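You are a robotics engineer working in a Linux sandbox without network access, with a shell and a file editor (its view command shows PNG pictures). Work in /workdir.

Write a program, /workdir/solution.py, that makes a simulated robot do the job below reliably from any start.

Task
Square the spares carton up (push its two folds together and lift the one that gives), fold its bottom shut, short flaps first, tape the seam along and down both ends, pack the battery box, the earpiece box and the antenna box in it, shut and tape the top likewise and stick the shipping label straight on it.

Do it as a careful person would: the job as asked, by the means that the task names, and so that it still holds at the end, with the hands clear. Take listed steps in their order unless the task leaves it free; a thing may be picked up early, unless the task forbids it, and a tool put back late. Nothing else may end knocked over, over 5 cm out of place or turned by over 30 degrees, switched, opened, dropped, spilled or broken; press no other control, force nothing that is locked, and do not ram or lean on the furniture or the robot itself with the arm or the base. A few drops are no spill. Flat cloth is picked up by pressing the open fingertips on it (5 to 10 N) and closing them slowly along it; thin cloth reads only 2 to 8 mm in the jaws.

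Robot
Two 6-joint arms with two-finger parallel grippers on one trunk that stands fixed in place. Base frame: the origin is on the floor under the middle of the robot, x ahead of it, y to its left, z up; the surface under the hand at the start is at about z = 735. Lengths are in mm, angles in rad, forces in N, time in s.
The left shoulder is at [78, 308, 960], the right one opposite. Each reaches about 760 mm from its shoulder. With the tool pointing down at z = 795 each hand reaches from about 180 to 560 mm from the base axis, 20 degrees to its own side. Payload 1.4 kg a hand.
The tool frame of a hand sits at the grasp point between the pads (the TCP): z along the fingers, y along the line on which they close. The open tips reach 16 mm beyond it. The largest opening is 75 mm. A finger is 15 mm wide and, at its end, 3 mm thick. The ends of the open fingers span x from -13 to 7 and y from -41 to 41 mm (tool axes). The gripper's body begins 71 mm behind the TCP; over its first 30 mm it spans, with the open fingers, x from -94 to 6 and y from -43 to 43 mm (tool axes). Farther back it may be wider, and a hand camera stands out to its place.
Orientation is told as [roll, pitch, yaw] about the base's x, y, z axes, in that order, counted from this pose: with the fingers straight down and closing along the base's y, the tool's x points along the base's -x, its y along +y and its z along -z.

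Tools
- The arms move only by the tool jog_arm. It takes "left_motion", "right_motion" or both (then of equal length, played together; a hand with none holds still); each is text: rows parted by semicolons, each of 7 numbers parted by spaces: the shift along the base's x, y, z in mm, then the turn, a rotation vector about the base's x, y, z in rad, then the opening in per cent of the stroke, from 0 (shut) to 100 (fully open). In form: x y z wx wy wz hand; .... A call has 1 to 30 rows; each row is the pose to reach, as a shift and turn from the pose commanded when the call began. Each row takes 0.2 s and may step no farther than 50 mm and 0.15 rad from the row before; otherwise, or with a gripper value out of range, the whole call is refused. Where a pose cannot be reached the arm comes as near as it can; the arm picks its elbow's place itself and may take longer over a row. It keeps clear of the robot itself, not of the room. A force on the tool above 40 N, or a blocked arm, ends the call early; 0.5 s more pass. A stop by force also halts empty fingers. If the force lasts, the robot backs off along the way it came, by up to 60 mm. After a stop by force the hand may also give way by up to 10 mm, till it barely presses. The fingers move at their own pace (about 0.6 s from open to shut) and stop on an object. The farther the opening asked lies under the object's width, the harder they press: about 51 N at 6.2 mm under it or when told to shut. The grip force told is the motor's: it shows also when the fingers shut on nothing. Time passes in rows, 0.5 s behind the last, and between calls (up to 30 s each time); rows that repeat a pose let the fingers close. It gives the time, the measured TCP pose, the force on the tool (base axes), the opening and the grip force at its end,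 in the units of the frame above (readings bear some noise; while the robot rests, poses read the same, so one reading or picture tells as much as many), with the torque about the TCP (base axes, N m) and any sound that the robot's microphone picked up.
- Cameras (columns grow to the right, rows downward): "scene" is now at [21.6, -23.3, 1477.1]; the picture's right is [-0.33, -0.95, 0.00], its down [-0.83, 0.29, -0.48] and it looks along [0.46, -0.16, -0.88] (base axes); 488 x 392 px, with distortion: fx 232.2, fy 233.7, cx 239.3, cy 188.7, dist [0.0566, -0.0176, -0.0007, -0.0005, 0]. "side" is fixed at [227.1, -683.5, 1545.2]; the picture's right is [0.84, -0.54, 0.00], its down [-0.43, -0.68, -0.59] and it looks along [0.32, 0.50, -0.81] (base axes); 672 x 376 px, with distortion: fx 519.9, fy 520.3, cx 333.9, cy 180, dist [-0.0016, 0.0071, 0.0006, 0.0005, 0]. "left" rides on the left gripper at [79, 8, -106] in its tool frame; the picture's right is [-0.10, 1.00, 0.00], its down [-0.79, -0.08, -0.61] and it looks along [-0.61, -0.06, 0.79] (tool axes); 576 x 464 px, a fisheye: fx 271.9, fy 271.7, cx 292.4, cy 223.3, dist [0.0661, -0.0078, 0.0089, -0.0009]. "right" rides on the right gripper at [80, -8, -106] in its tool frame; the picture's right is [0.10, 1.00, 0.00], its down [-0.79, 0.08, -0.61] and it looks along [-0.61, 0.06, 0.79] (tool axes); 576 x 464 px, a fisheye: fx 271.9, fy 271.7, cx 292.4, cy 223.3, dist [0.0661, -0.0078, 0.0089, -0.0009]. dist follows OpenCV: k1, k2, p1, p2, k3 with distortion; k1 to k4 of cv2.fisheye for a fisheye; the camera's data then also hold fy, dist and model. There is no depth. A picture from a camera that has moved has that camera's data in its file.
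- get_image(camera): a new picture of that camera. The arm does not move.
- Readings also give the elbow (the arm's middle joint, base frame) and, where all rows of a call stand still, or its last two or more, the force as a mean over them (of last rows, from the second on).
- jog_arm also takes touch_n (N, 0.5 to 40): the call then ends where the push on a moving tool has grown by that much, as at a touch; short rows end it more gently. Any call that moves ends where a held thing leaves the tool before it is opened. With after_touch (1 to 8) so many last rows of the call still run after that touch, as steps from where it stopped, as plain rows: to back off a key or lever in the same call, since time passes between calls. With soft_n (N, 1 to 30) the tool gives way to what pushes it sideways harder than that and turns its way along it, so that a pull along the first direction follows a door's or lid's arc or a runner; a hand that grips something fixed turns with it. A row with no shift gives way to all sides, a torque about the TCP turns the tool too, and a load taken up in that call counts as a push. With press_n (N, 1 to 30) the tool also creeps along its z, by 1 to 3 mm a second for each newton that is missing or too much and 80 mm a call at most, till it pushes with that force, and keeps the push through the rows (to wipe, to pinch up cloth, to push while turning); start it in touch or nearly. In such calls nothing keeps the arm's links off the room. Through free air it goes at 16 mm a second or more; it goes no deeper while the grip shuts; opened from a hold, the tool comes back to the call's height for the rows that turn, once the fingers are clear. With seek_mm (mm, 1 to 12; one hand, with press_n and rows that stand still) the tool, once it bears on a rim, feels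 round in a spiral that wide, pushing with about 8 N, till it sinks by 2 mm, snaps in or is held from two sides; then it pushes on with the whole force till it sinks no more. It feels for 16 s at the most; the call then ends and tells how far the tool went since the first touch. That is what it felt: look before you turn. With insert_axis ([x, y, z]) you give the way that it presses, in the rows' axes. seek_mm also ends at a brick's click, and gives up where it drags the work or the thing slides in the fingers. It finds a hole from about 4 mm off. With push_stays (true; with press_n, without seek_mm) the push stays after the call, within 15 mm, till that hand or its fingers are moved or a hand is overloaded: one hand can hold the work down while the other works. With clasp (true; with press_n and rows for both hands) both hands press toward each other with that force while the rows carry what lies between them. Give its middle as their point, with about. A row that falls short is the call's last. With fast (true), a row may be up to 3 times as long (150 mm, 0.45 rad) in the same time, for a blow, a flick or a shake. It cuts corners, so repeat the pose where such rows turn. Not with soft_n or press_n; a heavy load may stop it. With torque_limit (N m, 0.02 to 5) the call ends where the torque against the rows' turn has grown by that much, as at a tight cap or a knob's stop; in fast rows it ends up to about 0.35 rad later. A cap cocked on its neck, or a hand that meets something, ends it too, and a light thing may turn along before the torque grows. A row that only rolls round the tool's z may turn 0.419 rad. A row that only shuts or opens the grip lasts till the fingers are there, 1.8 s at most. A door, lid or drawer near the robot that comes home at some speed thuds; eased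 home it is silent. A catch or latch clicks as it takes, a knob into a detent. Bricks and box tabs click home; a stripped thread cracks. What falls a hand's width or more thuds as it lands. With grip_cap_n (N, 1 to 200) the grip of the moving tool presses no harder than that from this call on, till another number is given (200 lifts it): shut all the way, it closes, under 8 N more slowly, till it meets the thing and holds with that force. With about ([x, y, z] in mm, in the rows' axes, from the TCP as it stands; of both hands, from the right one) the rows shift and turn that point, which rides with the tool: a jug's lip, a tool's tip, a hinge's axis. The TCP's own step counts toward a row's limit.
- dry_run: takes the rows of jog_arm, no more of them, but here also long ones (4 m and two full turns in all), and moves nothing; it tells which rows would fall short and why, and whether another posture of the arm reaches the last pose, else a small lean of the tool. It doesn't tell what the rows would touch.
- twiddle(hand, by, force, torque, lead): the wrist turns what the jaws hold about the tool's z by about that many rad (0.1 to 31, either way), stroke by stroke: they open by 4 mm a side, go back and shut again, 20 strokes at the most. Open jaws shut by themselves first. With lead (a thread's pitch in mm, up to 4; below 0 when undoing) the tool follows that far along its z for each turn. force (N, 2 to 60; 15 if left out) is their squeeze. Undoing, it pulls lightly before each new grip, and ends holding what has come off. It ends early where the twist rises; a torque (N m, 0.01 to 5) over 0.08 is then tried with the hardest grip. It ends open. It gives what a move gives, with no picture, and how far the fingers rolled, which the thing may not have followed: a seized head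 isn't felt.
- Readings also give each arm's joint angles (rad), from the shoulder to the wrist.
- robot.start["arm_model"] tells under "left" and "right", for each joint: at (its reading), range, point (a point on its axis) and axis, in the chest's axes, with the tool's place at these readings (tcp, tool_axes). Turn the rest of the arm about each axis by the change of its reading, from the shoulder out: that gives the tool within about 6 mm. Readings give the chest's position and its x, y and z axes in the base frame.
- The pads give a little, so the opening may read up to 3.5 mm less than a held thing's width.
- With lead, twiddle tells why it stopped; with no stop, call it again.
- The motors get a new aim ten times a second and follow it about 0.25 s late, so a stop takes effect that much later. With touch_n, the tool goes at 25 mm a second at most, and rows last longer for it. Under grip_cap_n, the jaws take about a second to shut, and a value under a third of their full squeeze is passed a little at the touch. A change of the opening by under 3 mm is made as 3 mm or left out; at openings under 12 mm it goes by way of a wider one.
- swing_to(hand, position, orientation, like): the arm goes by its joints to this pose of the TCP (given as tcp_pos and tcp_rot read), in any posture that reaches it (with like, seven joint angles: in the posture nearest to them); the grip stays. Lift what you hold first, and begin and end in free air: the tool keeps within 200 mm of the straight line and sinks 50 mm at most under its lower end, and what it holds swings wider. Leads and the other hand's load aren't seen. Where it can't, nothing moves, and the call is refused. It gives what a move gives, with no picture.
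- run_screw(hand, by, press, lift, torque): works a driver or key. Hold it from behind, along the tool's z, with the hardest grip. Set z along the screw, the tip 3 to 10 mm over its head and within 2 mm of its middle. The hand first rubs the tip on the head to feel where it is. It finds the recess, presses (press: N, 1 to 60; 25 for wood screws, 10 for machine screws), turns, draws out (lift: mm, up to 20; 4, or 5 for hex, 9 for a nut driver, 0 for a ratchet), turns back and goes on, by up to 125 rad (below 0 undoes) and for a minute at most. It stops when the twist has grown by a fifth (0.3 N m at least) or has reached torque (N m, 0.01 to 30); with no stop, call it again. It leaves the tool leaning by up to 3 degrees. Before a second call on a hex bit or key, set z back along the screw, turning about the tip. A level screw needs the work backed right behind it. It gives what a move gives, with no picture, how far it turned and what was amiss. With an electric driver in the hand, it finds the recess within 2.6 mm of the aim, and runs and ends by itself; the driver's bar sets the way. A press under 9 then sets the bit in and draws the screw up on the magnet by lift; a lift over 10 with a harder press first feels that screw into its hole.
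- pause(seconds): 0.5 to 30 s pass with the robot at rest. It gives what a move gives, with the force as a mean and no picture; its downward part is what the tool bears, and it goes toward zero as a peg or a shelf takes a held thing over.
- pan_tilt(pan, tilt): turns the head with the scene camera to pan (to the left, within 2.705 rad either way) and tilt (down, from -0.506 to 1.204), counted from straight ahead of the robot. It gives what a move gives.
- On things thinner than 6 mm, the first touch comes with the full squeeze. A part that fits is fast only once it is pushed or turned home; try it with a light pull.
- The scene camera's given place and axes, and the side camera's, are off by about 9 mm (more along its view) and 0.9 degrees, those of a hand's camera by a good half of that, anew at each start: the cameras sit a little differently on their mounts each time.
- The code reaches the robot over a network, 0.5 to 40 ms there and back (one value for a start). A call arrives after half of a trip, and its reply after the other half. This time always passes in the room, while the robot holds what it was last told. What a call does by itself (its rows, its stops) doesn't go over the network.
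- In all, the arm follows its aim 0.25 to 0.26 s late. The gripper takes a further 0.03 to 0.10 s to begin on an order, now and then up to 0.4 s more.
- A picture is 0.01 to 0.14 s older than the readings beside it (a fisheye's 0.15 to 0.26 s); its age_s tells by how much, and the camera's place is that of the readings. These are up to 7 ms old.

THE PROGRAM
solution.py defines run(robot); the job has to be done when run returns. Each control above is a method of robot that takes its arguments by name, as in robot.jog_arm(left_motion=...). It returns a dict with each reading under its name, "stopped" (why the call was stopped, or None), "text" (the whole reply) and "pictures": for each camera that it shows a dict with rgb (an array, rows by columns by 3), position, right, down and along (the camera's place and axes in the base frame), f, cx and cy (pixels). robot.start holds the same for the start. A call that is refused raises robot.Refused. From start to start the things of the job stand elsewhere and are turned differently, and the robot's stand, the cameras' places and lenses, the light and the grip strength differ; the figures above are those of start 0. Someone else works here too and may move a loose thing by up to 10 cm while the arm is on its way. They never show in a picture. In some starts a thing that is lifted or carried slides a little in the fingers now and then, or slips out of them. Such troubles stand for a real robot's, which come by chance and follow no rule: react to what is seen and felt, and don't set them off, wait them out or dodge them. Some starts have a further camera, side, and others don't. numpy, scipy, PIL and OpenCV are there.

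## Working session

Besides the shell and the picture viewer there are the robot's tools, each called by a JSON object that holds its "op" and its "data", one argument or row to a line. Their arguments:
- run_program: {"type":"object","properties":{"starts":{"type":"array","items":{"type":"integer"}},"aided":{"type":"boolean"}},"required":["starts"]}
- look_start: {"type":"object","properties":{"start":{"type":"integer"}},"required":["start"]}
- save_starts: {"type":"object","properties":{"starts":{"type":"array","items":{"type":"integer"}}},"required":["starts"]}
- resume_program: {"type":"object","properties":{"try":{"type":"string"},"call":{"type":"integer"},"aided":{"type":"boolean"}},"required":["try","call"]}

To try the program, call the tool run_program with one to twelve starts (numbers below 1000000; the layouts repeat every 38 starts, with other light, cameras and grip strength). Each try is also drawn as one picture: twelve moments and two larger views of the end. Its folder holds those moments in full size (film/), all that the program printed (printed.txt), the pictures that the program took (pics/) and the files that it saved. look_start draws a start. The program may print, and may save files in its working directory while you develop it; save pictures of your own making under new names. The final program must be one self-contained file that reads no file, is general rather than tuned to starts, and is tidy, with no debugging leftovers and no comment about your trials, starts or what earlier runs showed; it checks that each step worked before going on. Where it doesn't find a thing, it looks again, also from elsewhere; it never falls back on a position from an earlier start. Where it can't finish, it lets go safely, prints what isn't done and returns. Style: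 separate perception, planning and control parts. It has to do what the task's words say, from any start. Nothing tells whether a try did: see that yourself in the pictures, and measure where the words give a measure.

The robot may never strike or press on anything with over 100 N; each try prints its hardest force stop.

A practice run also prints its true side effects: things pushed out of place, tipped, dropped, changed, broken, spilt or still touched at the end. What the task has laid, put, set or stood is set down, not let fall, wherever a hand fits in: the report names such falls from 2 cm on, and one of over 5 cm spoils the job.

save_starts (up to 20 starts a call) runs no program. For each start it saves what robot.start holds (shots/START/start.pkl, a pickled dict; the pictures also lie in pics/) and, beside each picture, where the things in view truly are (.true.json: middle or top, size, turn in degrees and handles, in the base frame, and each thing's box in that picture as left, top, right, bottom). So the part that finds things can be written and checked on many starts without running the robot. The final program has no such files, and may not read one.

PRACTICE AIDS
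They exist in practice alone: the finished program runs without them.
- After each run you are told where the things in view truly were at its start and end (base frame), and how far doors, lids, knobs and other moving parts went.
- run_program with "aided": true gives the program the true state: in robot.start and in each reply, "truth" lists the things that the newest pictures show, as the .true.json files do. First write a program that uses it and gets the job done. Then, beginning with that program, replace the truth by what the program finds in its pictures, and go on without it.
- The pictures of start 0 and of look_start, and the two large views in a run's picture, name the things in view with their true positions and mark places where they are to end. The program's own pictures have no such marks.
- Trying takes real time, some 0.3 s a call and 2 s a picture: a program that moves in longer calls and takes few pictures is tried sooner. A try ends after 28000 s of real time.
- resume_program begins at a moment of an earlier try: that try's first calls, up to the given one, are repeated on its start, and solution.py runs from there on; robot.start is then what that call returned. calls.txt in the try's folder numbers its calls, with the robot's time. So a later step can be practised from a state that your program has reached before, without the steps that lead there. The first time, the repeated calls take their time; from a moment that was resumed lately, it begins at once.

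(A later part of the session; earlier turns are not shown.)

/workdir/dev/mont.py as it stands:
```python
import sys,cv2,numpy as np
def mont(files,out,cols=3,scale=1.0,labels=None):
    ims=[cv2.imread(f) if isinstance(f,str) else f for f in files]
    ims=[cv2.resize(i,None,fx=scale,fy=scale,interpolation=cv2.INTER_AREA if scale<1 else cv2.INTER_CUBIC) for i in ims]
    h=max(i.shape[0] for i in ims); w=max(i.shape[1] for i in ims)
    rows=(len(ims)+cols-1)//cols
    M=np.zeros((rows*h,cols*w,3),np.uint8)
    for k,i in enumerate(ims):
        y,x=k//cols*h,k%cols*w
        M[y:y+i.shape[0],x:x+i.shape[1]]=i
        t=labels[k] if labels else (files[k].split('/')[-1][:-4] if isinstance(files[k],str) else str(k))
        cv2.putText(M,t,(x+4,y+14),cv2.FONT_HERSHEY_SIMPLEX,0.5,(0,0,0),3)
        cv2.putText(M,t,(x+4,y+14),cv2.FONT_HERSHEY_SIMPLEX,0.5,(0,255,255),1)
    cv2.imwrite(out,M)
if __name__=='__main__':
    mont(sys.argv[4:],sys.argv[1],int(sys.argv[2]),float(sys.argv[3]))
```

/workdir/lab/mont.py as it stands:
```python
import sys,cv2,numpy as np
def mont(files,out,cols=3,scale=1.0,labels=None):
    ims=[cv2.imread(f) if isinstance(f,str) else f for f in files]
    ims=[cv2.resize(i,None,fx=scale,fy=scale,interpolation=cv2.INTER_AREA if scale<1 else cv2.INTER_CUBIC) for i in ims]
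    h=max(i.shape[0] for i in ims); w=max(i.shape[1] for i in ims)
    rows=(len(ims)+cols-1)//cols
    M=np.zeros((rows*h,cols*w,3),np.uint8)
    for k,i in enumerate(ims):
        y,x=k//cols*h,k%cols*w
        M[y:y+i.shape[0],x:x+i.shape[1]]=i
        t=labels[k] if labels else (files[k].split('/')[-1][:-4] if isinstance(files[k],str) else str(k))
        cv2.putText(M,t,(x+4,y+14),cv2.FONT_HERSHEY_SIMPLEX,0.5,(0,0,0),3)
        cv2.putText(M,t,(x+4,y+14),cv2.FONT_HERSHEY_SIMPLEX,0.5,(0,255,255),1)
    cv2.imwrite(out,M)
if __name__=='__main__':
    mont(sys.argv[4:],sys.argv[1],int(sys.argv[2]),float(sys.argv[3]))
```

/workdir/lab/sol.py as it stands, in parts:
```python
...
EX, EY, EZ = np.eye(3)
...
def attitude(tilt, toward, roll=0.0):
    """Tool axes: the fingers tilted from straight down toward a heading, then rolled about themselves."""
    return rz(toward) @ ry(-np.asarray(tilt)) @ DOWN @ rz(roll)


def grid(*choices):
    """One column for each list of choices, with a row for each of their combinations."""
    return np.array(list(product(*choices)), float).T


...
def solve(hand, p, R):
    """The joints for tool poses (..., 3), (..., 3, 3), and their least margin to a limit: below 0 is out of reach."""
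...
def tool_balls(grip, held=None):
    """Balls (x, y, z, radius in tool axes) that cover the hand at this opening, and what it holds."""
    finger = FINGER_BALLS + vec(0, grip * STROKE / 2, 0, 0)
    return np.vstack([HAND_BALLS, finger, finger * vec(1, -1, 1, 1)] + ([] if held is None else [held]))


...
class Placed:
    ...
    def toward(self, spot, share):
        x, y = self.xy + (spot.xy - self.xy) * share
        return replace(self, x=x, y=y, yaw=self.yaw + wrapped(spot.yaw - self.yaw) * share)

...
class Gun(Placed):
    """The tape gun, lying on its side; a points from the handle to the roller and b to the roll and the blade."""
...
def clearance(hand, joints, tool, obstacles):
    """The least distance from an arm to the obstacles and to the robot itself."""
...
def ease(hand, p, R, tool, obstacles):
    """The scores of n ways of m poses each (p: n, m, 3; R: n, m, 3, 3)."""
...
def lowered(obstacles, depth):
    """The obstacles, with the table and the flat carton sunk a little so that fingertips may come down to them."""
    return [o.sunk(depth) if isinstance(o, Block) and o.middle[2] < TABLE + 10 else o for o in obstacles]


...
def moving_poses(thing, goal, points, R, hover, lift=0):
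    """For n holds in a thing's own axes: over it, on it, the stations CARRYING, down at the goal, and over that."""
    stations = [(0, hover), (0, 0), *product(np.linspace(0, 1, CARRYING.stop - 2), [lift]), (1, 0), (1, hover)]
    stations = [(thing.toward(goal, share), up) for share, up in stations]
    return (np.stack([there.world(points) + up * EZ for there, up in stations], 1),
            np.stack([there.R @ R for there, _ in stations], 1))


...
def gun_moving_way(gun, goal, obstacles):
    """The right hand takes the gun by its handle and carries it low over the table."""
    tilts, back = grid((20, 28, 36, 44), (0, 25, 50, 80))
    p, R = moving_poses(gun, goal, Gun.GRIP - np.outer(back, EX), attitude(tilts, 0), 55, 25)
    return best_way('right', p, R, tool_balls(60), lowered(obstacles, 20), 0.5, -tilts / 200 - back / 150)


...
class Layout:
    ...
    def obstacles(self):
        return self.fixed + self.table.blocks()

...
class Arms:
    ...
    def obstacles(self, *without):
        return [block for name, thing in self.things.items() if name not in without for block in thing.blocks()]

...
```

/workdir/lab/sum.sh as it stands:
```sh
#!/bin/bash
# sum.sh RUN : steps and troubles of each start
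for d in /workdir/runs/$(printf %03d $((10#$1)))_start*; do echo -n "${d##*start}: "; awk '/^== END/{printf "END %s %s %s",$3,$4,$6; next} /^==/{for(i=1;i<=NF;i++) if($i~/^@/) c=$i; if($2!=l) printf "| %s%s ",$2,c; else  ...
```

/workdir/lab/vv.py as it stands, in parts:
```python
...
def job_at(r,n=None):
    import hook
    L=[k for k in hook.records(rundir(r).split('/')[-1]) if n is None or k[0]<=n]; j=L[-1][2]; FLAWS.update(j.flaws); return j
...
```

View /workdir/runs/141_start6022/film.png

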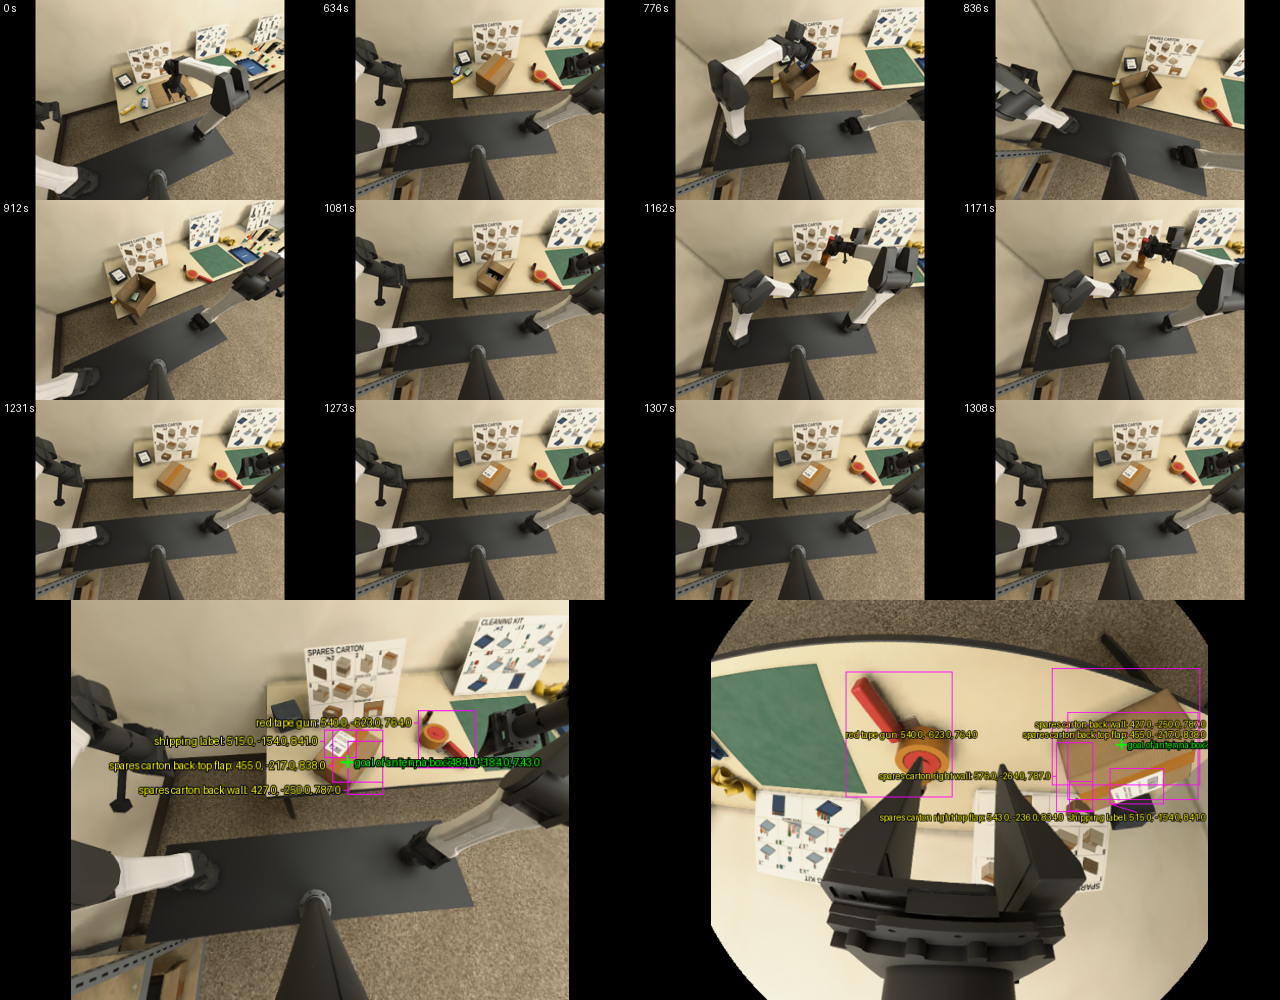

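```bash
cd /workdir && export OMP_NUM_THREADS=1 PYTHONPATH=$PYTHONPATH:lab:tmp && python3 lab/build.py dev && cat lab/vv.py && sed -n 1,200p lab/hook.py | cut -c1-220
```

```text
3103 lines; 0 long
unused globals: []
"""viewing runs"""
import sys,glob,json,pickle,os,io
sys.path.insert(0,'/workdir/lab')
import sol as S
from sol import *
from tru import *
from mont import mont
np.set_printoptions(precision=1,suppress=True,linewidth=200)
def rundir(r):
    a,*b=str(r).split('/'); return glob.glob('/workdir/runs/%03d_start%s'%(int(a),b[0] if b else '*'))[0]
def stream(f):
    f=open(f,'rb')
    while True:
        try: yield pickle.load(f)
        except EOFError: return
def eyes(r):
    d=rundir(r); out={}
    if os.path.exists(d+'/eye.pkl'):
        fs=sorted((f for f in glob.glob(d+'/pics/*.png') if '/000_' not in f),key=lambda f:int(f.split('/')[-1].split('_')[0]))
        L=list(stream(d+'/eye.pkl'))
        for e,f in zip(L[::-1],fs[::-1]): e['file']=f[:-3]; e['id']='%s:%d'%(r,e['n']); out[e['n']]=e
        out=dict(sorted(out.items()))
    return out
def data_of(e):
    f=e['file']; j=dict(e.get('data') or json.load(open(f+'json'))); FLAWS.update(e.get('flaws',{})); j['rgb']=cv2.imread(f+'png')[...,::-1].copy(); return j
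def pic(e,mount='own'): return Picture(data_of(e),e['arms'],e['mount'] if isinstance(mount,str) else mount)
def tr(e,name): return true_thing(S,e['truth'],name)
def draw(P,things=(),scale=2,box=None,points=(),paint=None):
    im=P.rgb.astype(np.uint8)[...,::-1] if paint is None else np.dstack([(255*np.clip(paint,0,1)).astype(np.uint8)]*3)
    im=cv2.resize(im,None,fx=scale,fy=scale,interpolation=cv2.INTER_CUBIC)
    dot=lambda p,c,r=4:cv2.circle(im,tuple((((p+.5)*scale-.5)*4).round().astype(int).tolist()),r,c,-1,cv2.LINE_AA,2)
    for t in things:
        if t is None or isinstance(t,str): continue
        F=t.faces(); (f,c,s),ac,ol=P.edges(F,7.); px=P.camera.project(F[f,c]*(1-s)+F[f,(c+1)%4]*s)
        for p,o in zip(px,ol): dot(p,(0,255,0) if o else (255,255,0))
    for p in points: dot(P.camera.project(np.array(p)),(255,0,255),6)
    if box is not None:
        if len(box)==2:
            c=P.camera.project(np.array(box[0])); r=box[1]; box=(c[0]-r,c[1]-r,c[0]+r,c[1]+r)
        x0,y0,x1,y1=[int(max(v,0)*scale) for v in box]; im=im[y0:y1,x0:x1]
    return im
def shot(i,cam='scene'):
    st=pickle.load(open(f'/workdir/shots/{i}/start.pkl','rb')); return st['pictures'][cam],st
if __name__=='__main__':
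    E=eyes(sys.argv[1]); ns=[int(x) for x in sys.argv[4:]]
    mont([draw(pic(E[n]),[t for k,t in E[n]['things'].items()],float(sys.argv[3])) for n in ns],'/tmp/v.png',int(sys.argv[2]),1,['%d %s'%(n,E[n]['who']) for n in ns])
def arms_of(st):
    A=Arms.__new__(Arms); A.state=st; A.loads=dict.fromkeys(HANDS,Load()); return A.balls(HANDS,13)
def shot_truth(i,cam='scene'): return {t['name']:t for t in json.load(open(glob.glob(f'/workdir/shots/{i}/pics/*{cam}.true.json')[0]))['things']}
def job_at(r,n=None):
    import hook
    L=[k for k in hook.records(rundir(r).split('/')[-1]) if n is None or k[0]<=n]; j=L[-1][2]; FLAWS.update(j.flaws); return j
def all_eyes(first=0):
    for d in sorted(glob.glob('/workdir/runs/*/eye.pkl')):
        r=d.split('/')[-2]
        if int(r[:3])>=first: yield from eyes('%d/%s'%(int(r[:3]),r.split('start')[1])).values()
_US={}
def upic(e):
    """picture with the camera's usual shade"""
    r=e['id'].split(':')[0]; k=(r,e['cam'])
    if k not in _US:
        L=[x for x in eyes(r).values() if x['cam']==e['cam']][:10]; _US[k]=np.median([pic(x).shade for x in L],0)
    return Picture(data_of(e),e['arms'],e['mount'],_US[k])
import pickle,os,sys,time,traceback,glob,io,numpy as np
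import sol as S
from tru import *
np.set_printoptions(precision=1,suppress=True,linewidth=200)
_f=None
def log(*a):
    global _f
    if _f is None: _f=open('log.txt','a')
    print(*a,file=_f,flush=True)
KNOWN=('stops so far','stopped','text','t','truth','pictures','chest position','chest axes','head pan, tilt')
def caller():
    f=sys._getframe(2); names=[]
    while f:
        if type(f.f_locals.get('self')).__name__ in('Job','Taping') and f.f_code.co_name not in('repeat','<lambda>'): names.append(f.f_code.co_name)
        f=f.f_back
    return '<'.join(names[:2])
def peak():
    except OSError: pass
    return [int(st[k].split()[0])//1024 for k in('VmHWM','VmRSS')]
class Spy:
    def __init__(s,robot):
        s._r=robot; s.start=robot.start; s.Refused=robot.Refused; s.n=0; s.T={}; s.all={}; s.hist=open('hist.pkl','ab'); s.said=''; s.job=None; s.t=0; s.heard=''
        s._t(robot.start)
    def _t(s,r):
        if r.get('truth'): s.T={t['name']:t for t in r['truth']}; s.all.update(s.T)
    def __getattr__(s,name):
        f=getattr(s._r,name)
        def g(**kw):
            s.n+=1; who=caller(); m=peak()
            if m[0]>m[1]+40 or s.n%100==1: log('   MEM',*m,who,s.n)
            try: r=f(**kw)
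            except s.Refused as e:
                log('#%d %s REFUSED %s'%(s.n,name,e)); raise
            s._t(r); s.t=r.get('t',s.t)
            pickle.dump((s.n,name,kw,{k:v for k,v in r.items() if k not in('pictures','text')},who),s.hist); s.hist.flush()
            if name=='get_image': log('#%d'%s.n,who,'pic',kw['camera']); return r
            if name=='pan_tilt': return r
            hs=[h for h in S.HANDS if h+'_motion' in kw or kw.get('hand')==h]
            ex={k:v for k,v in r.items() if k not in KNOWN and not any(k==h+x for h in S.HANDS for x in('_tcp_pos','_tcp_rot','_wrist_force','_torque','_width','_grip_force','_joint angles','_elbow','_mean force'," joint
            now=show(true_carton(S,s.T)) if s.T else ''
            log('#%d t%.0f'%(s.n,s.t),who,name if name!='jog_arm' else '',*['%s%s F%s w%.1f'%(h[0].upper(),np.array(r[h+'_tcp_pos']).round().astype(int),np.array(r[h+'_wrist_force']).round().astype(int),r[h+'_width']) fo
            s.said=now
            return r
        return g
class P(pickle.Pickler):
    def persistent_id(s,o): return 'robot' if isinstance(o,Spy) else None
def records(run,robot=None):
    class U(pickle.Unpickler):
        def persistent_load(s,k): return robot
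    f=open('/workdir/runs/'+run+'/keep.pkl','rb')
    while True:
        try: yield U(f).load()
        except EOFError: return
S.Job0=S.Job
class Stop(BaseException): pass
def run(robot,resume=None,upto=99,extra=None,fallback=False,fine=None,turns=999,sets={}):
    vars(S).update(sets)
    spy=Spy(robot); first=0; t0=time.time()
    if resume:
        n,first,job=[k for k in records(resume[0],spy) if k[0]==resume[1]][-1]; spy.n=n
        S.FLAWS.update(getattr(job,'flaws',{}))
        for k,v in dict(overfolded=['left','right']*2*(first in(5,9)),carried=None,unchecked=None,tries=0,effort=1.0,misreading=-6.0,jammed=False).items(): vars(job).setdefault(k,v)
        job.packed=set(job.packed)
        vars(job.eyes).setdefault('shades',{})
        if 'left_tcp_pos' in robot.start: job.arms.state=robot.start
    else: job=S.Job(spy)
    spy.job=job; eyes=open('eye.pkl','ab')
    said=[]
    def say(*a):
        log('!!',*a); said.append(a[0][:40])
        if len(said)<4: print('#%d'%spy.n,' '.join(a)[:90])
        if said[-3:]==[said[-1]]*3: raise Stop
    S.print=say
    find,picture,hand_picture=S.Eyes.note,S.Eyes.picture,S.Eyes.hand_picture
    def find2(s,name,*a,**k):
        try: t=find(s,name,*a,**k)
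        except S.Failed:
            t=true_thing(S,spy.all,name)
            if not fallback or t is None or isinstance(t,str): raise
            if isinstance(t,S.Carton): t=S.replace(t,skew=0,**{f:getattr(s.arms.things[name],f,0) for f in S.SIDES if getattr(t,f)==-99})
            s.arms.things[name]=t; log('!! FALLBACK',name)
        log('   SEE',name,show(t),'| true',show(true_thing(S,spy.T,name))); return t
    def keep(f,cam):
        def g(s,*a,**k):
            p=f(s,*a,**k); pickle.dump(dict(n=spy.n,cam=cam or a[0],who=caller(),arms=p.arms,mount=s.mounts.get(cam or a[0]),flaws=dict(S.FLAWS),data={k:v for k,v in p.data.items() if k!='rgb'},things=dict(s.arms.things)
               state={k:v for k,v in s.arms.state.items() if k not in('pictures','text','truth')},grasp=job.grasp),eyes); eyes.flush(); return p
        return g
    S.Eyes.note,S.Eyes.picture,S.Eyes.hand_picture=find2,keep(picture,'scene'),keep(hand_picture,None)
    import extras; extras.patch(S,spy,job,log)
    if fine: extras.fine(S,spy,log,*fine)
    if getattr(S,"PATCH",None): getattr(extras,S.PATCH)(S,spy,log)
    count=[0]
    if extra: return getattr(extras,extra)(S,spy,job,log)
    plan=job.plan; keepf=open('keep.pkl','ab')
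    def wrap(i,what,step):
        def g():
            count[0]+=1
            if i>upto or count[0]>turns: raise Stop
            job.flaws=dict(S.FLAWS); P(keepf).dump((spy.n,i,job)); keepf.flush()
            log('== %d %s @%d t%.0f cpu%.0f real%.0f'%(i,what,spy.n,spy.t,time.process_time(),time.time()-t0)); return step()
        return g
    steps=[(what,wrap(i,what,step),turns) for i,(what,step,turns) in enumerate(plan())][first:]
    S.Job.plan=lambda s:steps
    class J:
        def __new__(c,r): return job
    S.Job=J
    job.__class__=S.Job0; S.Job0.__qualname__='Job0'
    try: S.run(spy)
    except Stop: pass
    except Exception: log(traceback.format_exc()); print(traceback.format_exc()[-700:])
    if robot.__class__.__name__!='Fake': robot.pan_tilt(pan=2.6,tilt=0)
    log('== END @%d t%.0f cpu%.0f real%.0f'%(spy.n,spy.t,time.process_time(),time.time()-t0))
```

{"op": "run_program", "data": {
  "starts": [6006,6022],
  "aided": true
}}

```text
start 6006: the program ran to its end; ended at 1069 s after 559 calls; force stops 0; side effects: none; picture: runs/142_start6006/film.png
truly, at the start (base frame, mm): spares carton middle [469.0, -236.0, 737.0], turned -99.0 degrees; battery box middle [399.0, -10.0, 749.0], turned -22.0 degrees; spares carton inside top [425.0, -229.0, 823.0], turned -99.0 degrees; earpiece box middle [375.0, 135.0, 751.0], turned -84.0 degrees; antenna box middle [530.0, -31.0, 748.0], turned -146.0 degrees; shipping label middle [665.0, 59.0, 810.0], turned -88.0 degrees; spares carton front bottom flap middle [377.0, -221.0, 737.0], turned to 0.0 degrees (shut 90.0, open 0.0); spares carton left bottom flap middle [386.0, -187.0, 744.0], turned to 0.0 degrees (shut 90.0, open 0.0); spares carton back bottom flap middle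 [350.0, -389.0, 747.0], turned to 0.0 degrees (shut 90.0, open 0.0); spares carton left wall middle [475.0, -201.0, 744.0], turned to 2.0 degrees (shut 90.0, open 0.0); spares carton right bottom flap middle [348.0, -424.0, 740.0], turned to -0.0 degrees (shut 90.0, open 0.0); spares carton back wall middle [442.0, -403.0, 747.0], turned to 178.0 degrees (shut 90.0, open 0.0); spares carton right wall middle [437.0, -438.0, 740.0], turned to 2.0 degrees (shut 90.0, open 0.0); spares carton left top flap middle [564.0, -215.0, 744.0], turned to 0.0 degrees (shut 90.0, open 0.0); spares carton front top flap middle [562.0, -251.0, 737.0], turned to 0.0 degrees (shut 90.0, open 0.0); spares carton back top flap middle [535.0, -418.0, 747.0], turned to 0.0 degrees (shut 90.0, open 0.0)
truly, at the end (base frame, mm): spares carton middle [539.0, -120.0, 787.0], turned -43.0 degrees; battery box middle [448.0, -235.0, 755.0], turned -43.0 degrees; spares carton inside top [480.0, -184.0, 743.0], turned -43.0 degrees; earpiece box middle [528.0, -149.0, 757.0], turned -42.0 degrees; antenna box middle [479.0, -186.0, 755.0], turned 139.0 degrees; shipping label middle [516.0, -153.0, 840.0], turned -135.0 degrees; spares carton back wall middle [423.0, -250.0, 787.0], turned to 91.3 degrees (shut 90.0, open 0.0); spares carton back top flap middle [453.0, -218.0, 838.0], turned to 90.2 degrees (shut 90.0, open 0.0); red tape gun middle [595.0, -594.0, 764.0], turned 18.0 degrees; spares carton right top flap middle [538.0, -239.0, 834.0], turned to 90.0 degrees (shut 90.0, open 0.0); spares carton right wall middle [570.0, -268.0, 787.0], turned to 88.7 degrees (shut 90.0, open 0.0); spares carton back bottom flap middle [453.0, -218.0, 737.0], turned to 90.0 degrees (shut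 90.0, open 0.0)
truly, parts that move: spares carton front bottom flap turns from 90 (shut) to 0 (open) degrees: 0 at the start, -0.1 to 90.3 on the way, 90 at the end; spares carton left bottom flap turns from 90 (shut) to 0 (open) degrees: 0 at the start, 0 to 146.4 on the way, 89.7 at the end; spares carton back bottom flap turns from 90 (shut) to 0 (open) degrees: 0 at the start, -10.9 to 90.3 on the way, 90 at the end; spares carton left wall turns from 90 (shut) to 0 (open) degrees: 2 at the start, 2 to 135 on the way, 88.7 at the end; spares carton right bottom flap turns from 90 (shut) to 0 (open) degrees: -0 at the start, -0 to 147 on the way, 89.7 at the end; spares carton back wall turns from 90 (shut) to 0 (open) degrees: 178 at the start, 45 to 178 on the way, 91.3 at the end; spares carton right wall turns from 90 (shut) to 0 (open) degrees: 2 at the start, 2 to 135 on the way, 88.7 at the end; spares carton left top flap turns from 90 (shut) to 0 (open) degrees: 0 at the start, 0 to 143.4 on the way, 90 at the end

start 6022: the program ran to its end; ended at 1446 s after 786 calls; force stops 0; side effects: none; picture: runs/142_start6022/film.png
truly, at the start (base frame, mm): spares carton middle [515.0, -261.0, 737.0], turned -92.0 degrees; battery box middle [454.0, -61.0, 749.0], turned -18.0 degrees; spares carton inside top [471.0, -259.0, 823.0], turned -92.0 degrees; earpiece box middle [604.0, -65.0, 751.0], turned -56.0 degrees; antenna box middle [442.0, 84.0, 748.0], turned 110.0 degrees; shipping label middle [718.0, 52.0, 810.0], turned -73.0 degrees; spares carton left bottom flap middle [426.0, -223.0, 744.0], turned to 0.0 degrees (shut 90.0, open 0.0); spares carton front bottom flap middle [421.0, -258.0, 737.0], turned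 to 0.0 degrees (shut 90.0, open 0.0); spares carton back bottom flap middle [417.0, -428.0, 747.0], turned to 0.0 degrees (shut 90.0, open 0.0); spares carton left wall middle [516.0, -226.0, 744.0], turned to 2.0 degrees (shut 90.0, open 0.0); spares carton right bottom flap middle [419.0, -463.0, 740.0], turned to -0.0 degrees (shut 90.0, open 0.0); spares carton back wall middle [510.0, -430.0, 747.0], turned to 178.0 degrees (shut 90.0, open 0.0); spares carton right wall middle [509.0, -466.0, 740.0], turned to 2.0 degrees (shut 90.0, open 0.0); spares carton left top flap middle [606.0, -228.0, 744.0], turned to 0.0 degrees (shut 90.0, open 0.0); spares carton front top flap middle [609.0, -263.0, 737.0], turned to 0.0 degrees (shut 90.0, open 0.0); spares carton back top flap middle [604.0, -433.0, 747.0], turned to 0.0 degrees (shut 90.0, open 0.0)
truly, at the end (base frame, mm): spares carton middle [541.0, -118.0, 787.0], turned -42.0 degrees; battery box middle [454.0, -234.0, 755.0], turned -41.0 degrees; spares carton inside top [483.0, -183.0, 743.0], turned -42.0 degrees; earpiece box middle [521.0, -143.0, 756.0], turned -33.0 degrees; antenna box middle [477.0, -177.0, 755.0], turned 141.0 degrees; shipping label middle [514.0, -159.0, 840.0], turned -134.0 degrees; spares carton back wall middle [427.0, -249.0, 787.0], turned to 90.9 degrees (shut 90.0, open 0.0); spares carton back top flap middle [456.0, -217.0, 838.0], turned to 90.2 degrees (shut 90.0, open 0.0); red tape gun middle [622.0, -635.0, 764.0], turned 11.0 degrees; spares carton right top flap middle [543.0, -236.0, 834.0], turned to 90.0 degrees (shut 90.0, open 0.0); spares carton right wall middle [575.0, -265.0, 787.0], turned to 89.1 degrees (shut 90.0, open 0.0); spares carton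 back bottom flap middle [456.0, -217.0, 737.0], turned to 90.0 degrees (shut 90.0, open 0.0)
truly, parts that move: spares carton left bottom flap turns from 90 (shut) to 0 (open) degrees: 0 at the start, 0 to 143.5 on the way, 89.7 at the end; spares carton front bottom flap turns from 90 (shut) to 0 (open) degrees: 0 at the start, -0.6 to 90.3 on the way, 90 at the end; spares carton back bottom flap turns from 90 (shut) to 0 (open) degrees: 0 at the start, -9.3 to 90.3 on the way, 90 at the end; spares carton left wall turns from 90 (shut) to 0 (open) degrees: 2 at the start, 2 to 135 on the way, 89.1 at the end; spares carton right bottom flap turns from 90 (shut) to 0 (open) degrees: -0 at the start, -0 to 148.4 on the way, 89.7 at the end; spares carton back wall turns from 90 (shut) to 0 (open) degrees: 178 at the start, 45 to 178 on the way, 90.9 at the end; spares carton right wall turns from 90 (shut) to 0 (open) degrees: 2 at the start, 2 to 135 on the way, 89.1 at the end; spares carton left top flap turns from 90 (shut) to 0 (open) degrees: 0 at the start, 0 to 139.3 on the way, 90 at the end
```

```bash
cd /workdir && export OMP_NUM_THREADS=1 PYTHONPATH=$PYTHONPATH:lab:tmp && bash lab/sum.sh 142; grep -E "SEE gun" runs/142_start6022/log.txt | uniq | cut -c1-80; grep -E "SEE .* box" runs/142_start6006/log.txt | head -24 | cut -c1-90; cat > tmp/g1.py <<'E'
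from vv import *
j=job_at('142/6022'); L=j.layout
for k in 'home back ready aside'.split(): print(k,getattr(L,k).spot)
ob=j.arms.obstacles('gun')
for g in (L.ready,L.ready.toward(L.back,.5),L.back):
    print(g.spot,[round(gun_moving_way(g,g.toward(L.back,s),ob).score,2) for s in (0,.25,.5,.75,1)])
j=job_at('142/6006'); L=j.layout
for k in 'table flat standing packing rolling'.split(): print(k,getattr(L,k).spot)
print([c.spot for c in L.taping.values()], j.things['feeder'].spot)
E
python3 tmp/g1.py; tail -32 runs/141_start6022/calls.txt | cut -c1-150
```

```text
6006: @0 | 1@74 @83 | 2@85 @95 @106 @121 @155 | 3@158 @165 | 4@167 @176 @186 @194 @204 @214 | 5@216 @271 | 6@276 @289 @318 | 7@322 @332 @354 @390 @410 | 8@410 @420 @430 @438 @448 @458 | 9@460 @515 | 10@520 @535 | 11@546 @556 END @558 t1066 real1111
6022: @0 | 1@74 @82 @93 | 2@97 @107 @118 @129 @140 @155 @189 @212 | 3@215 @222 | 4@224 @233 @243 @251 @259 @269 @279 | 5@281 @292 @347 | 6@352 @365 @394 | 7@398 @468 @510 @580 @616 | 8@616 @628 @639 @647 @655 @665 @675 | 9@677 @733 | 10@738 @753 | 11@764 @773 @783 END @785 t1443 real1368
   SEE gun 638 -624 22.8 | true 635 -631 24.0
   SEE gun 638 -625 24.5 | true 635 -631 24.0
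   SEE gun 630 -612 2.8 | true 625 -617 2.0
   SEE gun 495 -684 15.1 | true 490 -689 14.0
   SEE gun 495 -683 14.9 | true 490 -689 14.0
   SEE gun 477 -605 33.5 | true 474 -612 34.0
   SEE gun 483 -609 34.2 | true 480 -616 34.0
   SEE gun 493 -609 34.6 | true 489 -616 35.0
   SEE gun 484 -596 14.3 | true 478 -602 13.0
   SEE gun 627 -629 11.7 | true 622 -635 11.0
   SEE battery box 401 -10 158.5 | true 399 -10 -22.0
   SEE earpiece box 377 136 96.5 | true 375 135 -84.0
   SEE antenna box 533 -30 33.9 | true 530 -31 -146.0
   SEE battery box 401 -10 158.5 | true 399 -10 -22.0
   SEE earpiece box 377 136 96.7 | true 375 135 -84.0
   SEE antenna box 533 -30 33.8 | true 530 -31 -146.0
   SEE battery box 401 -10 158.5 | true 399 -10 -22.0
   SEE earpiece box 377 136 96.4 | true 375 135 -84.0
   SEE antenna box 562 161 142.1 | true 559 159 142.0
   SEE battery box 487 106 158.0 | true 484 105 -22.0
   SEE earpiece box 377 136 96.1 | true 375 135 -84.0
   SEE antenna box 562 161 142.1 | true 559 159 142.0
   SEE battery box 487 106 157.8 | true 484 105 -22.0
   SEE earpiece box 377 136 96.3 | true 375 135 -84.0
   SEE antenna box 562 161 142.1 | true 559 159 142.0
   SEE battery box 486 106 158.2 | true 484 105 -22.0
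   SEE earpiece box 377 136 96.3 | true 375 135 -84.0
   SEE antenna box 562 161 142.1 | true 559 159 142.0
   SEE battery box 486 106 158.2 | true 484 105 -22.0
   SEE earpiece box 377 136 96.4 | true 375 135 -84.0
   SEE antenna box 562 161 142.0 | true 559 159 142.0
   SEE earpiece box 377 136 96.6 | true 375 135 -84.0
   SEE antenna box 562 161 142.1 | true 559 159 142.0
   SEE antenna box 562 161 142.0 | true 559 159 142.0
home [ 637.8 -624.    22.8]
back [ 625.8 -624.    10.8]
ready [ 482.8 -601.5   33. ]
aside [ 482.8 -681.5   15. ]
[ 482.8 -601.5   33. ] [np.float64(0.47), np.float64(0.47), np.float64(0.32), np.float64(-0.01), np.float64(0.44)]
[ 554.3 -612.8   21.9] [np.float64(0.32), np.float64(0.42), np.float64(-0.01), np.float64(-0.04), np.float64(0.46)]
[ 625.8 -624.    10.8] [np.float64(0.46), np.float64(0.46), np.float64(0.46), np.float64(0.46), np.float64(0.46)]
table [303.5 218.9   0. ]
flat [ 450.  -221.1  -90. ]
standing [ 450.  -172.5  -62. ]
packing [ 410. -100.  -60.]
rolling [ 460.  -172.5  -56. ]
[array([ 490. , -182.5,  -41. ]), array([ 490. , -182.5,  -41. ])] [667.7  60.8   1.9]
694 1260.1 s jog_arm
695 1265.6 s jog_arm
696 1267.1 s jog_arm
697 1269.8 s jog_arm
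698 1272.9 s jog_arm
699 1272.9 s get_image
700 1273.0 s get_image
701 1275.8 s jog_arm
702 1278.7 s jog_arm
703 1281.7 s jog_arm
704 1284.6 s jog_arm
705 1287.5 s jog_arm
706 1290.4 s jog_arm
707 1291.2 s jog_arm
708 1294.1 s jog_arm
709 1294.1 s get_image
710 1295.9 s jog_arm
711 1295.9 s get_image
712 1297.2 s jog_arm
713 1299.0 s jog_arm
714 1300.1 s jog_arm
715 1301.5 s jog_arm
716 1302.8 s jog_arm
717 1305.1 s jog_arm
718 1307.0 s jog_arm
719 1307.0 s get_image
720 1307.1 s get_image
721 1307.2 s get_image
722 1307.3 s get_image
723 1307.4 s get_image
724 1307.5 s get_image
725 1307.5 s get_image
```

```bash
cd /workdir && sed -n 128,271p src/geometry.py
```

```text
    """One column for each list of choices, with a row for each of their combinations."""
    return np.array(list(product(*choices)), float).T


def piecemeal(function, rows, size):
    """A function of many rows, worked out for so many at a time to spare memory."""
    return np.concatenate([function(rows[i:i + size]) for i in range(0, len(rows) or 1, size)])


def between(a, b, share):
    """The pose a share of the way from pose a to pose b."""
    return a[0] + (b[0] - a[0]) * share, from_rotvec(rotvec(b[1] @ a[1].T) * share) @ a[1]


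def outline(faces, count=10):
    """Points on the edges of faces."""
    share = np.linspace(0, 1, count, endpoint=False)[:, None, None, None]
    return (faces * (1 - share) + np.roll(faces, -1, 1) * share).reshape(-1, 3)


def links(hand, joints):
    """Shoulder, elbow, start of the forearm, wrist, wrist hub and TCP, and the tool's axes, for joints (..., 6)."""
    R = spin(2, joints[..., 0])
    shoulder = ARM_FOOT[hand] + FLAWS[hand].shift + R @ vec(20, 0, 0)
    R = R @ spin(1, joints[..., 1])
    elbow = shoulder + R @ vec(0, 0, UPPER_ARM)
    R = R @ spin(1, joints[..., 2])
    fore, wrist = elbow + R @ vec(40, 0, 55), elbow + R @ vec(245, 0, 60)
    R = R @ spin(1, joints[..., 3])
    hub = wrist + R @ vec(74, 0, 0)
    R = R @ spin(2, -joints[..., 4]) @ spin(0, joints[..., 5])
    return shoulder, elbow, fore, wrist, hub, hub + R @ vec(166.3, 0, -44), R @ AHEAD


def tool_pose(hand, joints):
    return links(hand, joints)[5:]


def solve(hand, p, R):
    """The joints for tool poses (..., 3), (..., 3, 3), and their least margin to a limit: below 0 is out of reach."""
    hub = p - 166.3 * R[..., 2] - 44 * R[..., 0] - ARM_FOOT[hand] - FLAWS[hand].shift
    swing = np.arctan2(hub[..., 1], hub[..., 0])
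    M = spin(2, -swing) @ R @ AHEAD.T
    pitch = np.arctan2(-M[..., 2, 0], M[..., 0, 0])
    out, up = np.hypot(hub[..., 0], hub[..., 1]) - 20 - 74 * np.cos(pitch), hub[..., 2] + 74 * np.sin(pitch)
    span = np.hypot(out, up)
    bend = np.arccos(np.clip((span ** 2 - UPPER_ARM ** 2 - FOREARM ** 2) / (2 * UPPER_ARM * FOREARM), -1, 1))
    shoulder = np.arctan2(out, up) - np.arctan2(FOREARM * np.sin(bend), UPPER_ARM + FOREARM * np.cos(bend))
    elbow = bend - np.pi / 2 + FOREARM_BEND
    joints = np.stack([swing, shoulder, elbow, pitch - shoulder - elbow, -np.arcsin(np.clip(M[..., 1, 0], -1, 1)),
                       np.arctan2(-M[..., 1, 2], M[..., 1, 1])], -1)
    motors = joints - FLAWS[hand].angles
    margin = np.minimum(motors - LOWEST, HIGHEST - motors).min(-1)
    return joints, np.minimum(margin, (UPPER_ARM + FOREARM - 8 - span) / 100)


def true_joints(hand, p, R):
    """Where the joints really are when this tool pose is read."""
    return solve(hand, p + FLAWS[hand].shift, R)[0] + FLAWS[hand].angles


def jacobian(hand, joints):
    """6 x 6: the TCP's shift and turn for a unit turn of each joint."""
    shoulder, elbow, _, wrist, hub, p, R = links(hand, joints)
    pitch_axis = spin(2, joints[0]) @ EY
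    axes = [EZ, pitch_axis, pitch_axis, pitch_axis, np.cross(pitch_axis, unit(hub - wrist)), R[:, 2]]
    at = [ARM_FOOT[hand] + FLAWS[hand].shift, shoulder, elbow, wrist, hub, hub]
    return np.column_stack([np.r_[np.cross(axis, p - point), axis] for axis, point in zip(axes, at)])


def beyond(points, half):
    """How far points lie outside a box with these half sizes round the origin; below 0 is inside."""
    excess = np.abs(points) - half
    return norm(np.maximum(excess, 0)) + np.minimum(excess.max(-1), 0)


class Block:
    """A box in the room: its middle, its axes and its half sizes."""

    def __init__(self, middle, R, half):
        self.middle, self.R, self.half = np.array(middle, float), R, np.array(half, float)

    def gap(self, points):
        return beyond((points - self.middle) @ self.R, self.half)

    def grown(self, by):
        """The block with its upright sides set farther out."""
        return Block(self.middle, self.R, self.half + (by, by, 0))

    def sunk(self, depth):
        return Block(self.middle - depth * EZ, self.R, self.half)

    def faces(self):
        """The six faces, each as four corners."""
        square = vec((-1, -1), (1, -1), (1, 1), (-1, 1))
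        unit_faces = np.array([np.insert(square, axis, side, 1) for axis in range(3) for side in (-1, 1)])
        return self.middle + (unit_faces * self.half) @ self.R.T


class Disc:
    """A round thing that lies flat."""

    def __init__(self, middle, radius, half_height):
        self.middle, self.half = middle, vec(radius, half_height)

    def gap(self, points):
        off = points - self.middle
        return beyond(np.stack([norm(off[..., :2]), off[..., 2]], -1), self.half)


class Balls:
    """A body in the room, covered by balls."""

    def __init__(self, middles, radii):
        self.middles, self.radii = middles.reshape(-1, 3), np.broadcast_to(radii, middles.shape[:-1]).ravel()

    def gap(self, points):
        squares = (points ** 2).sum(-1)[..., None] - 2 * points @ self.middles.T + (self.middles ** 2).sum(-1)
        return (np.sqrt(np.maximum(squares, 0)) - self.radii).min(-1)


PLATFORM = Block((-32, 0, 593), np.eye(3), (200, 390, 300))
MAST = Block((0, 0, 1250), np.eye(3), (50, 50, 350))
HAND_BALLS = vec((-44, 0, -200, 42), (-44, 0, -150, 42), (-66, 0, -92, 42), (-26, 0, -92, 42),
                 (79, 0, -106, 20), (35, 0, -125, 14))
FINGER_BALLS = vec((-3, 2, 9, 8), (-8, 5, -8, 13), (-18, 9, -32, 20), (-34, 12, -58, 26), (-7, 17, -62, 16),
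                   (-78, 10, -63, 17))
ARM_RADII = vec(40, 40, 40, 40, 37, 37, 37, 37, 40, 39)


def tool_balls(grip, held=None):
    """Balls (x, y, z, radius in tool axes) that cover the hand at this opening, and what it holds."""
    finger = FINGER_BALLS + vec(0, grip * STROKE / 2, 0, 0)
    return np.vstack([HAND_BALLS, finger, finger * vec(1, -1, 1, 1)] + ([] if held is None else [held]))


def arm_balls(hand, joints, tool):
    """The middles (..., n, 3) and radii (n) of balls that cover an arm, from the shoulder out, and its tool."""
    shoulder, elbow, fore, wrist, hub, p, R = links(hand, joints)
    motor = hub + 70 * np.cross(unit(hub - wrist), spin(2, joints[..., 0]) @ EY)
    arm = [shoulder + (elbow - shoulder) * share for share in (0.3, 0.55, 0.8, 1)]
    arm += [fore + (wrist - fore) * share for share in (0, 0.25, 0.5, 0.75, 1)] + [motor]
    middles = np.concatenate([np.stack(arm, -2), p[..., None, :] + tool[:, :3] @ np.swapaxes(R, -1, -2)], -2)
    return middles, np.r_[ARM_RADII, tool[:, 3]]
```

```bash
cd /workdir && export OMP_NUM_THREADS=1 PYTHONPATH=$PYTHONPATH:lab:tmp && cat > tmp/g2.py <<'E'
from vv import *
np.set_printoptions(precision=2)
j=job_at('142/6022'); L=j.layout
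ob=j.arms.obstacles('gun')
g=Gun(544,-617,24)
tilts, back = grid((20, 28, 36, 44), (0, 25, 50, 80))
for s in (.5,1):
    p,R=moving_poses(g,g.toward(L.back,s),Gun.GRIP - np.outer(back, EX), attitude(tilts, 0), 55, 25)
    q,m=solve('right',p,R)
    print(s,ease('right',p,R,tool_balls(60),lowered(ob,20)))
    print(m.min(1)/.4, np.abs(np.diff(q,axis=1)).max((1,2)), clearance('right',q,tool_balls(60),lowered(ob,20)).min(1),sep='\n')
    print(q[3,[1,5,-2]])
E
python3 tmp/g2.py
```

```text
0.5 [-1.4 -1.1 -0.8 -0.5 -1.  -0.7 -0.4 -0.1 -0.5 -0.2  0.1  0.3 -0.   0.3  0.4  0.5]
[-1.4 -1.1 -0.8 -0.5 -1.  -0.7 -0.4 -0.1 -0.5 -0.2  0.   0.2 -0.   0.2  0.3  0.4]
[0.1 0.1 0.1 0.3 0.1 0.2 0.2 0.2 0.3 0.3 0.2 0.2 0.2 0.2 0.1 0.1]
[26.3 27.2 28.2 29.2 28.8 29.6 30.4 30.5 31.2 31.5 31.5 31.5 32.6 32.6 32.6 32.6]
[[-0.8  1.3 -1.   1.2 -0.3 -1.2]
 [-0.8  1.4 -1.3  1.3 -0.3 -1.2]
 [-0.8  1.5 -1.3  1.2 -0.3 -1.1]]
1 [-2.  -1.6 -1.2 -0.8 -1.4 -1.1 -0.7 -0.3 -0.9 -0.5 -0.2  0.3 -0.3  0.1  0.4  0.5]
[-2.  -1.6 -1.2 -0.8 -1.4 -1.1 -0.7 -0.3 -0.9 -0.5 -0.2  0.2 -0.3  0.   0.3  0.4]
[0.1 0.1 0.1 0.3 0.1 0.2 0.2 0.2 0.3 0.2 0.2 0.2 0.2 0.2 0.1 0.1]
[24.7 25.8 26.9 28.2 27.6 28.6 29.5 30.5 30.4 31.2 31.5 31.5 32.6 32.6 32.6 32.6]
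[[-0.8  1.3 -1.   1.2 -0.3 -1.2]
 [-0.8  1.4 -1.3  1.3 -0.3 -1.1]
 [-0.7  1.5 -1.3  1.2 -0.3 -0.9]]
```

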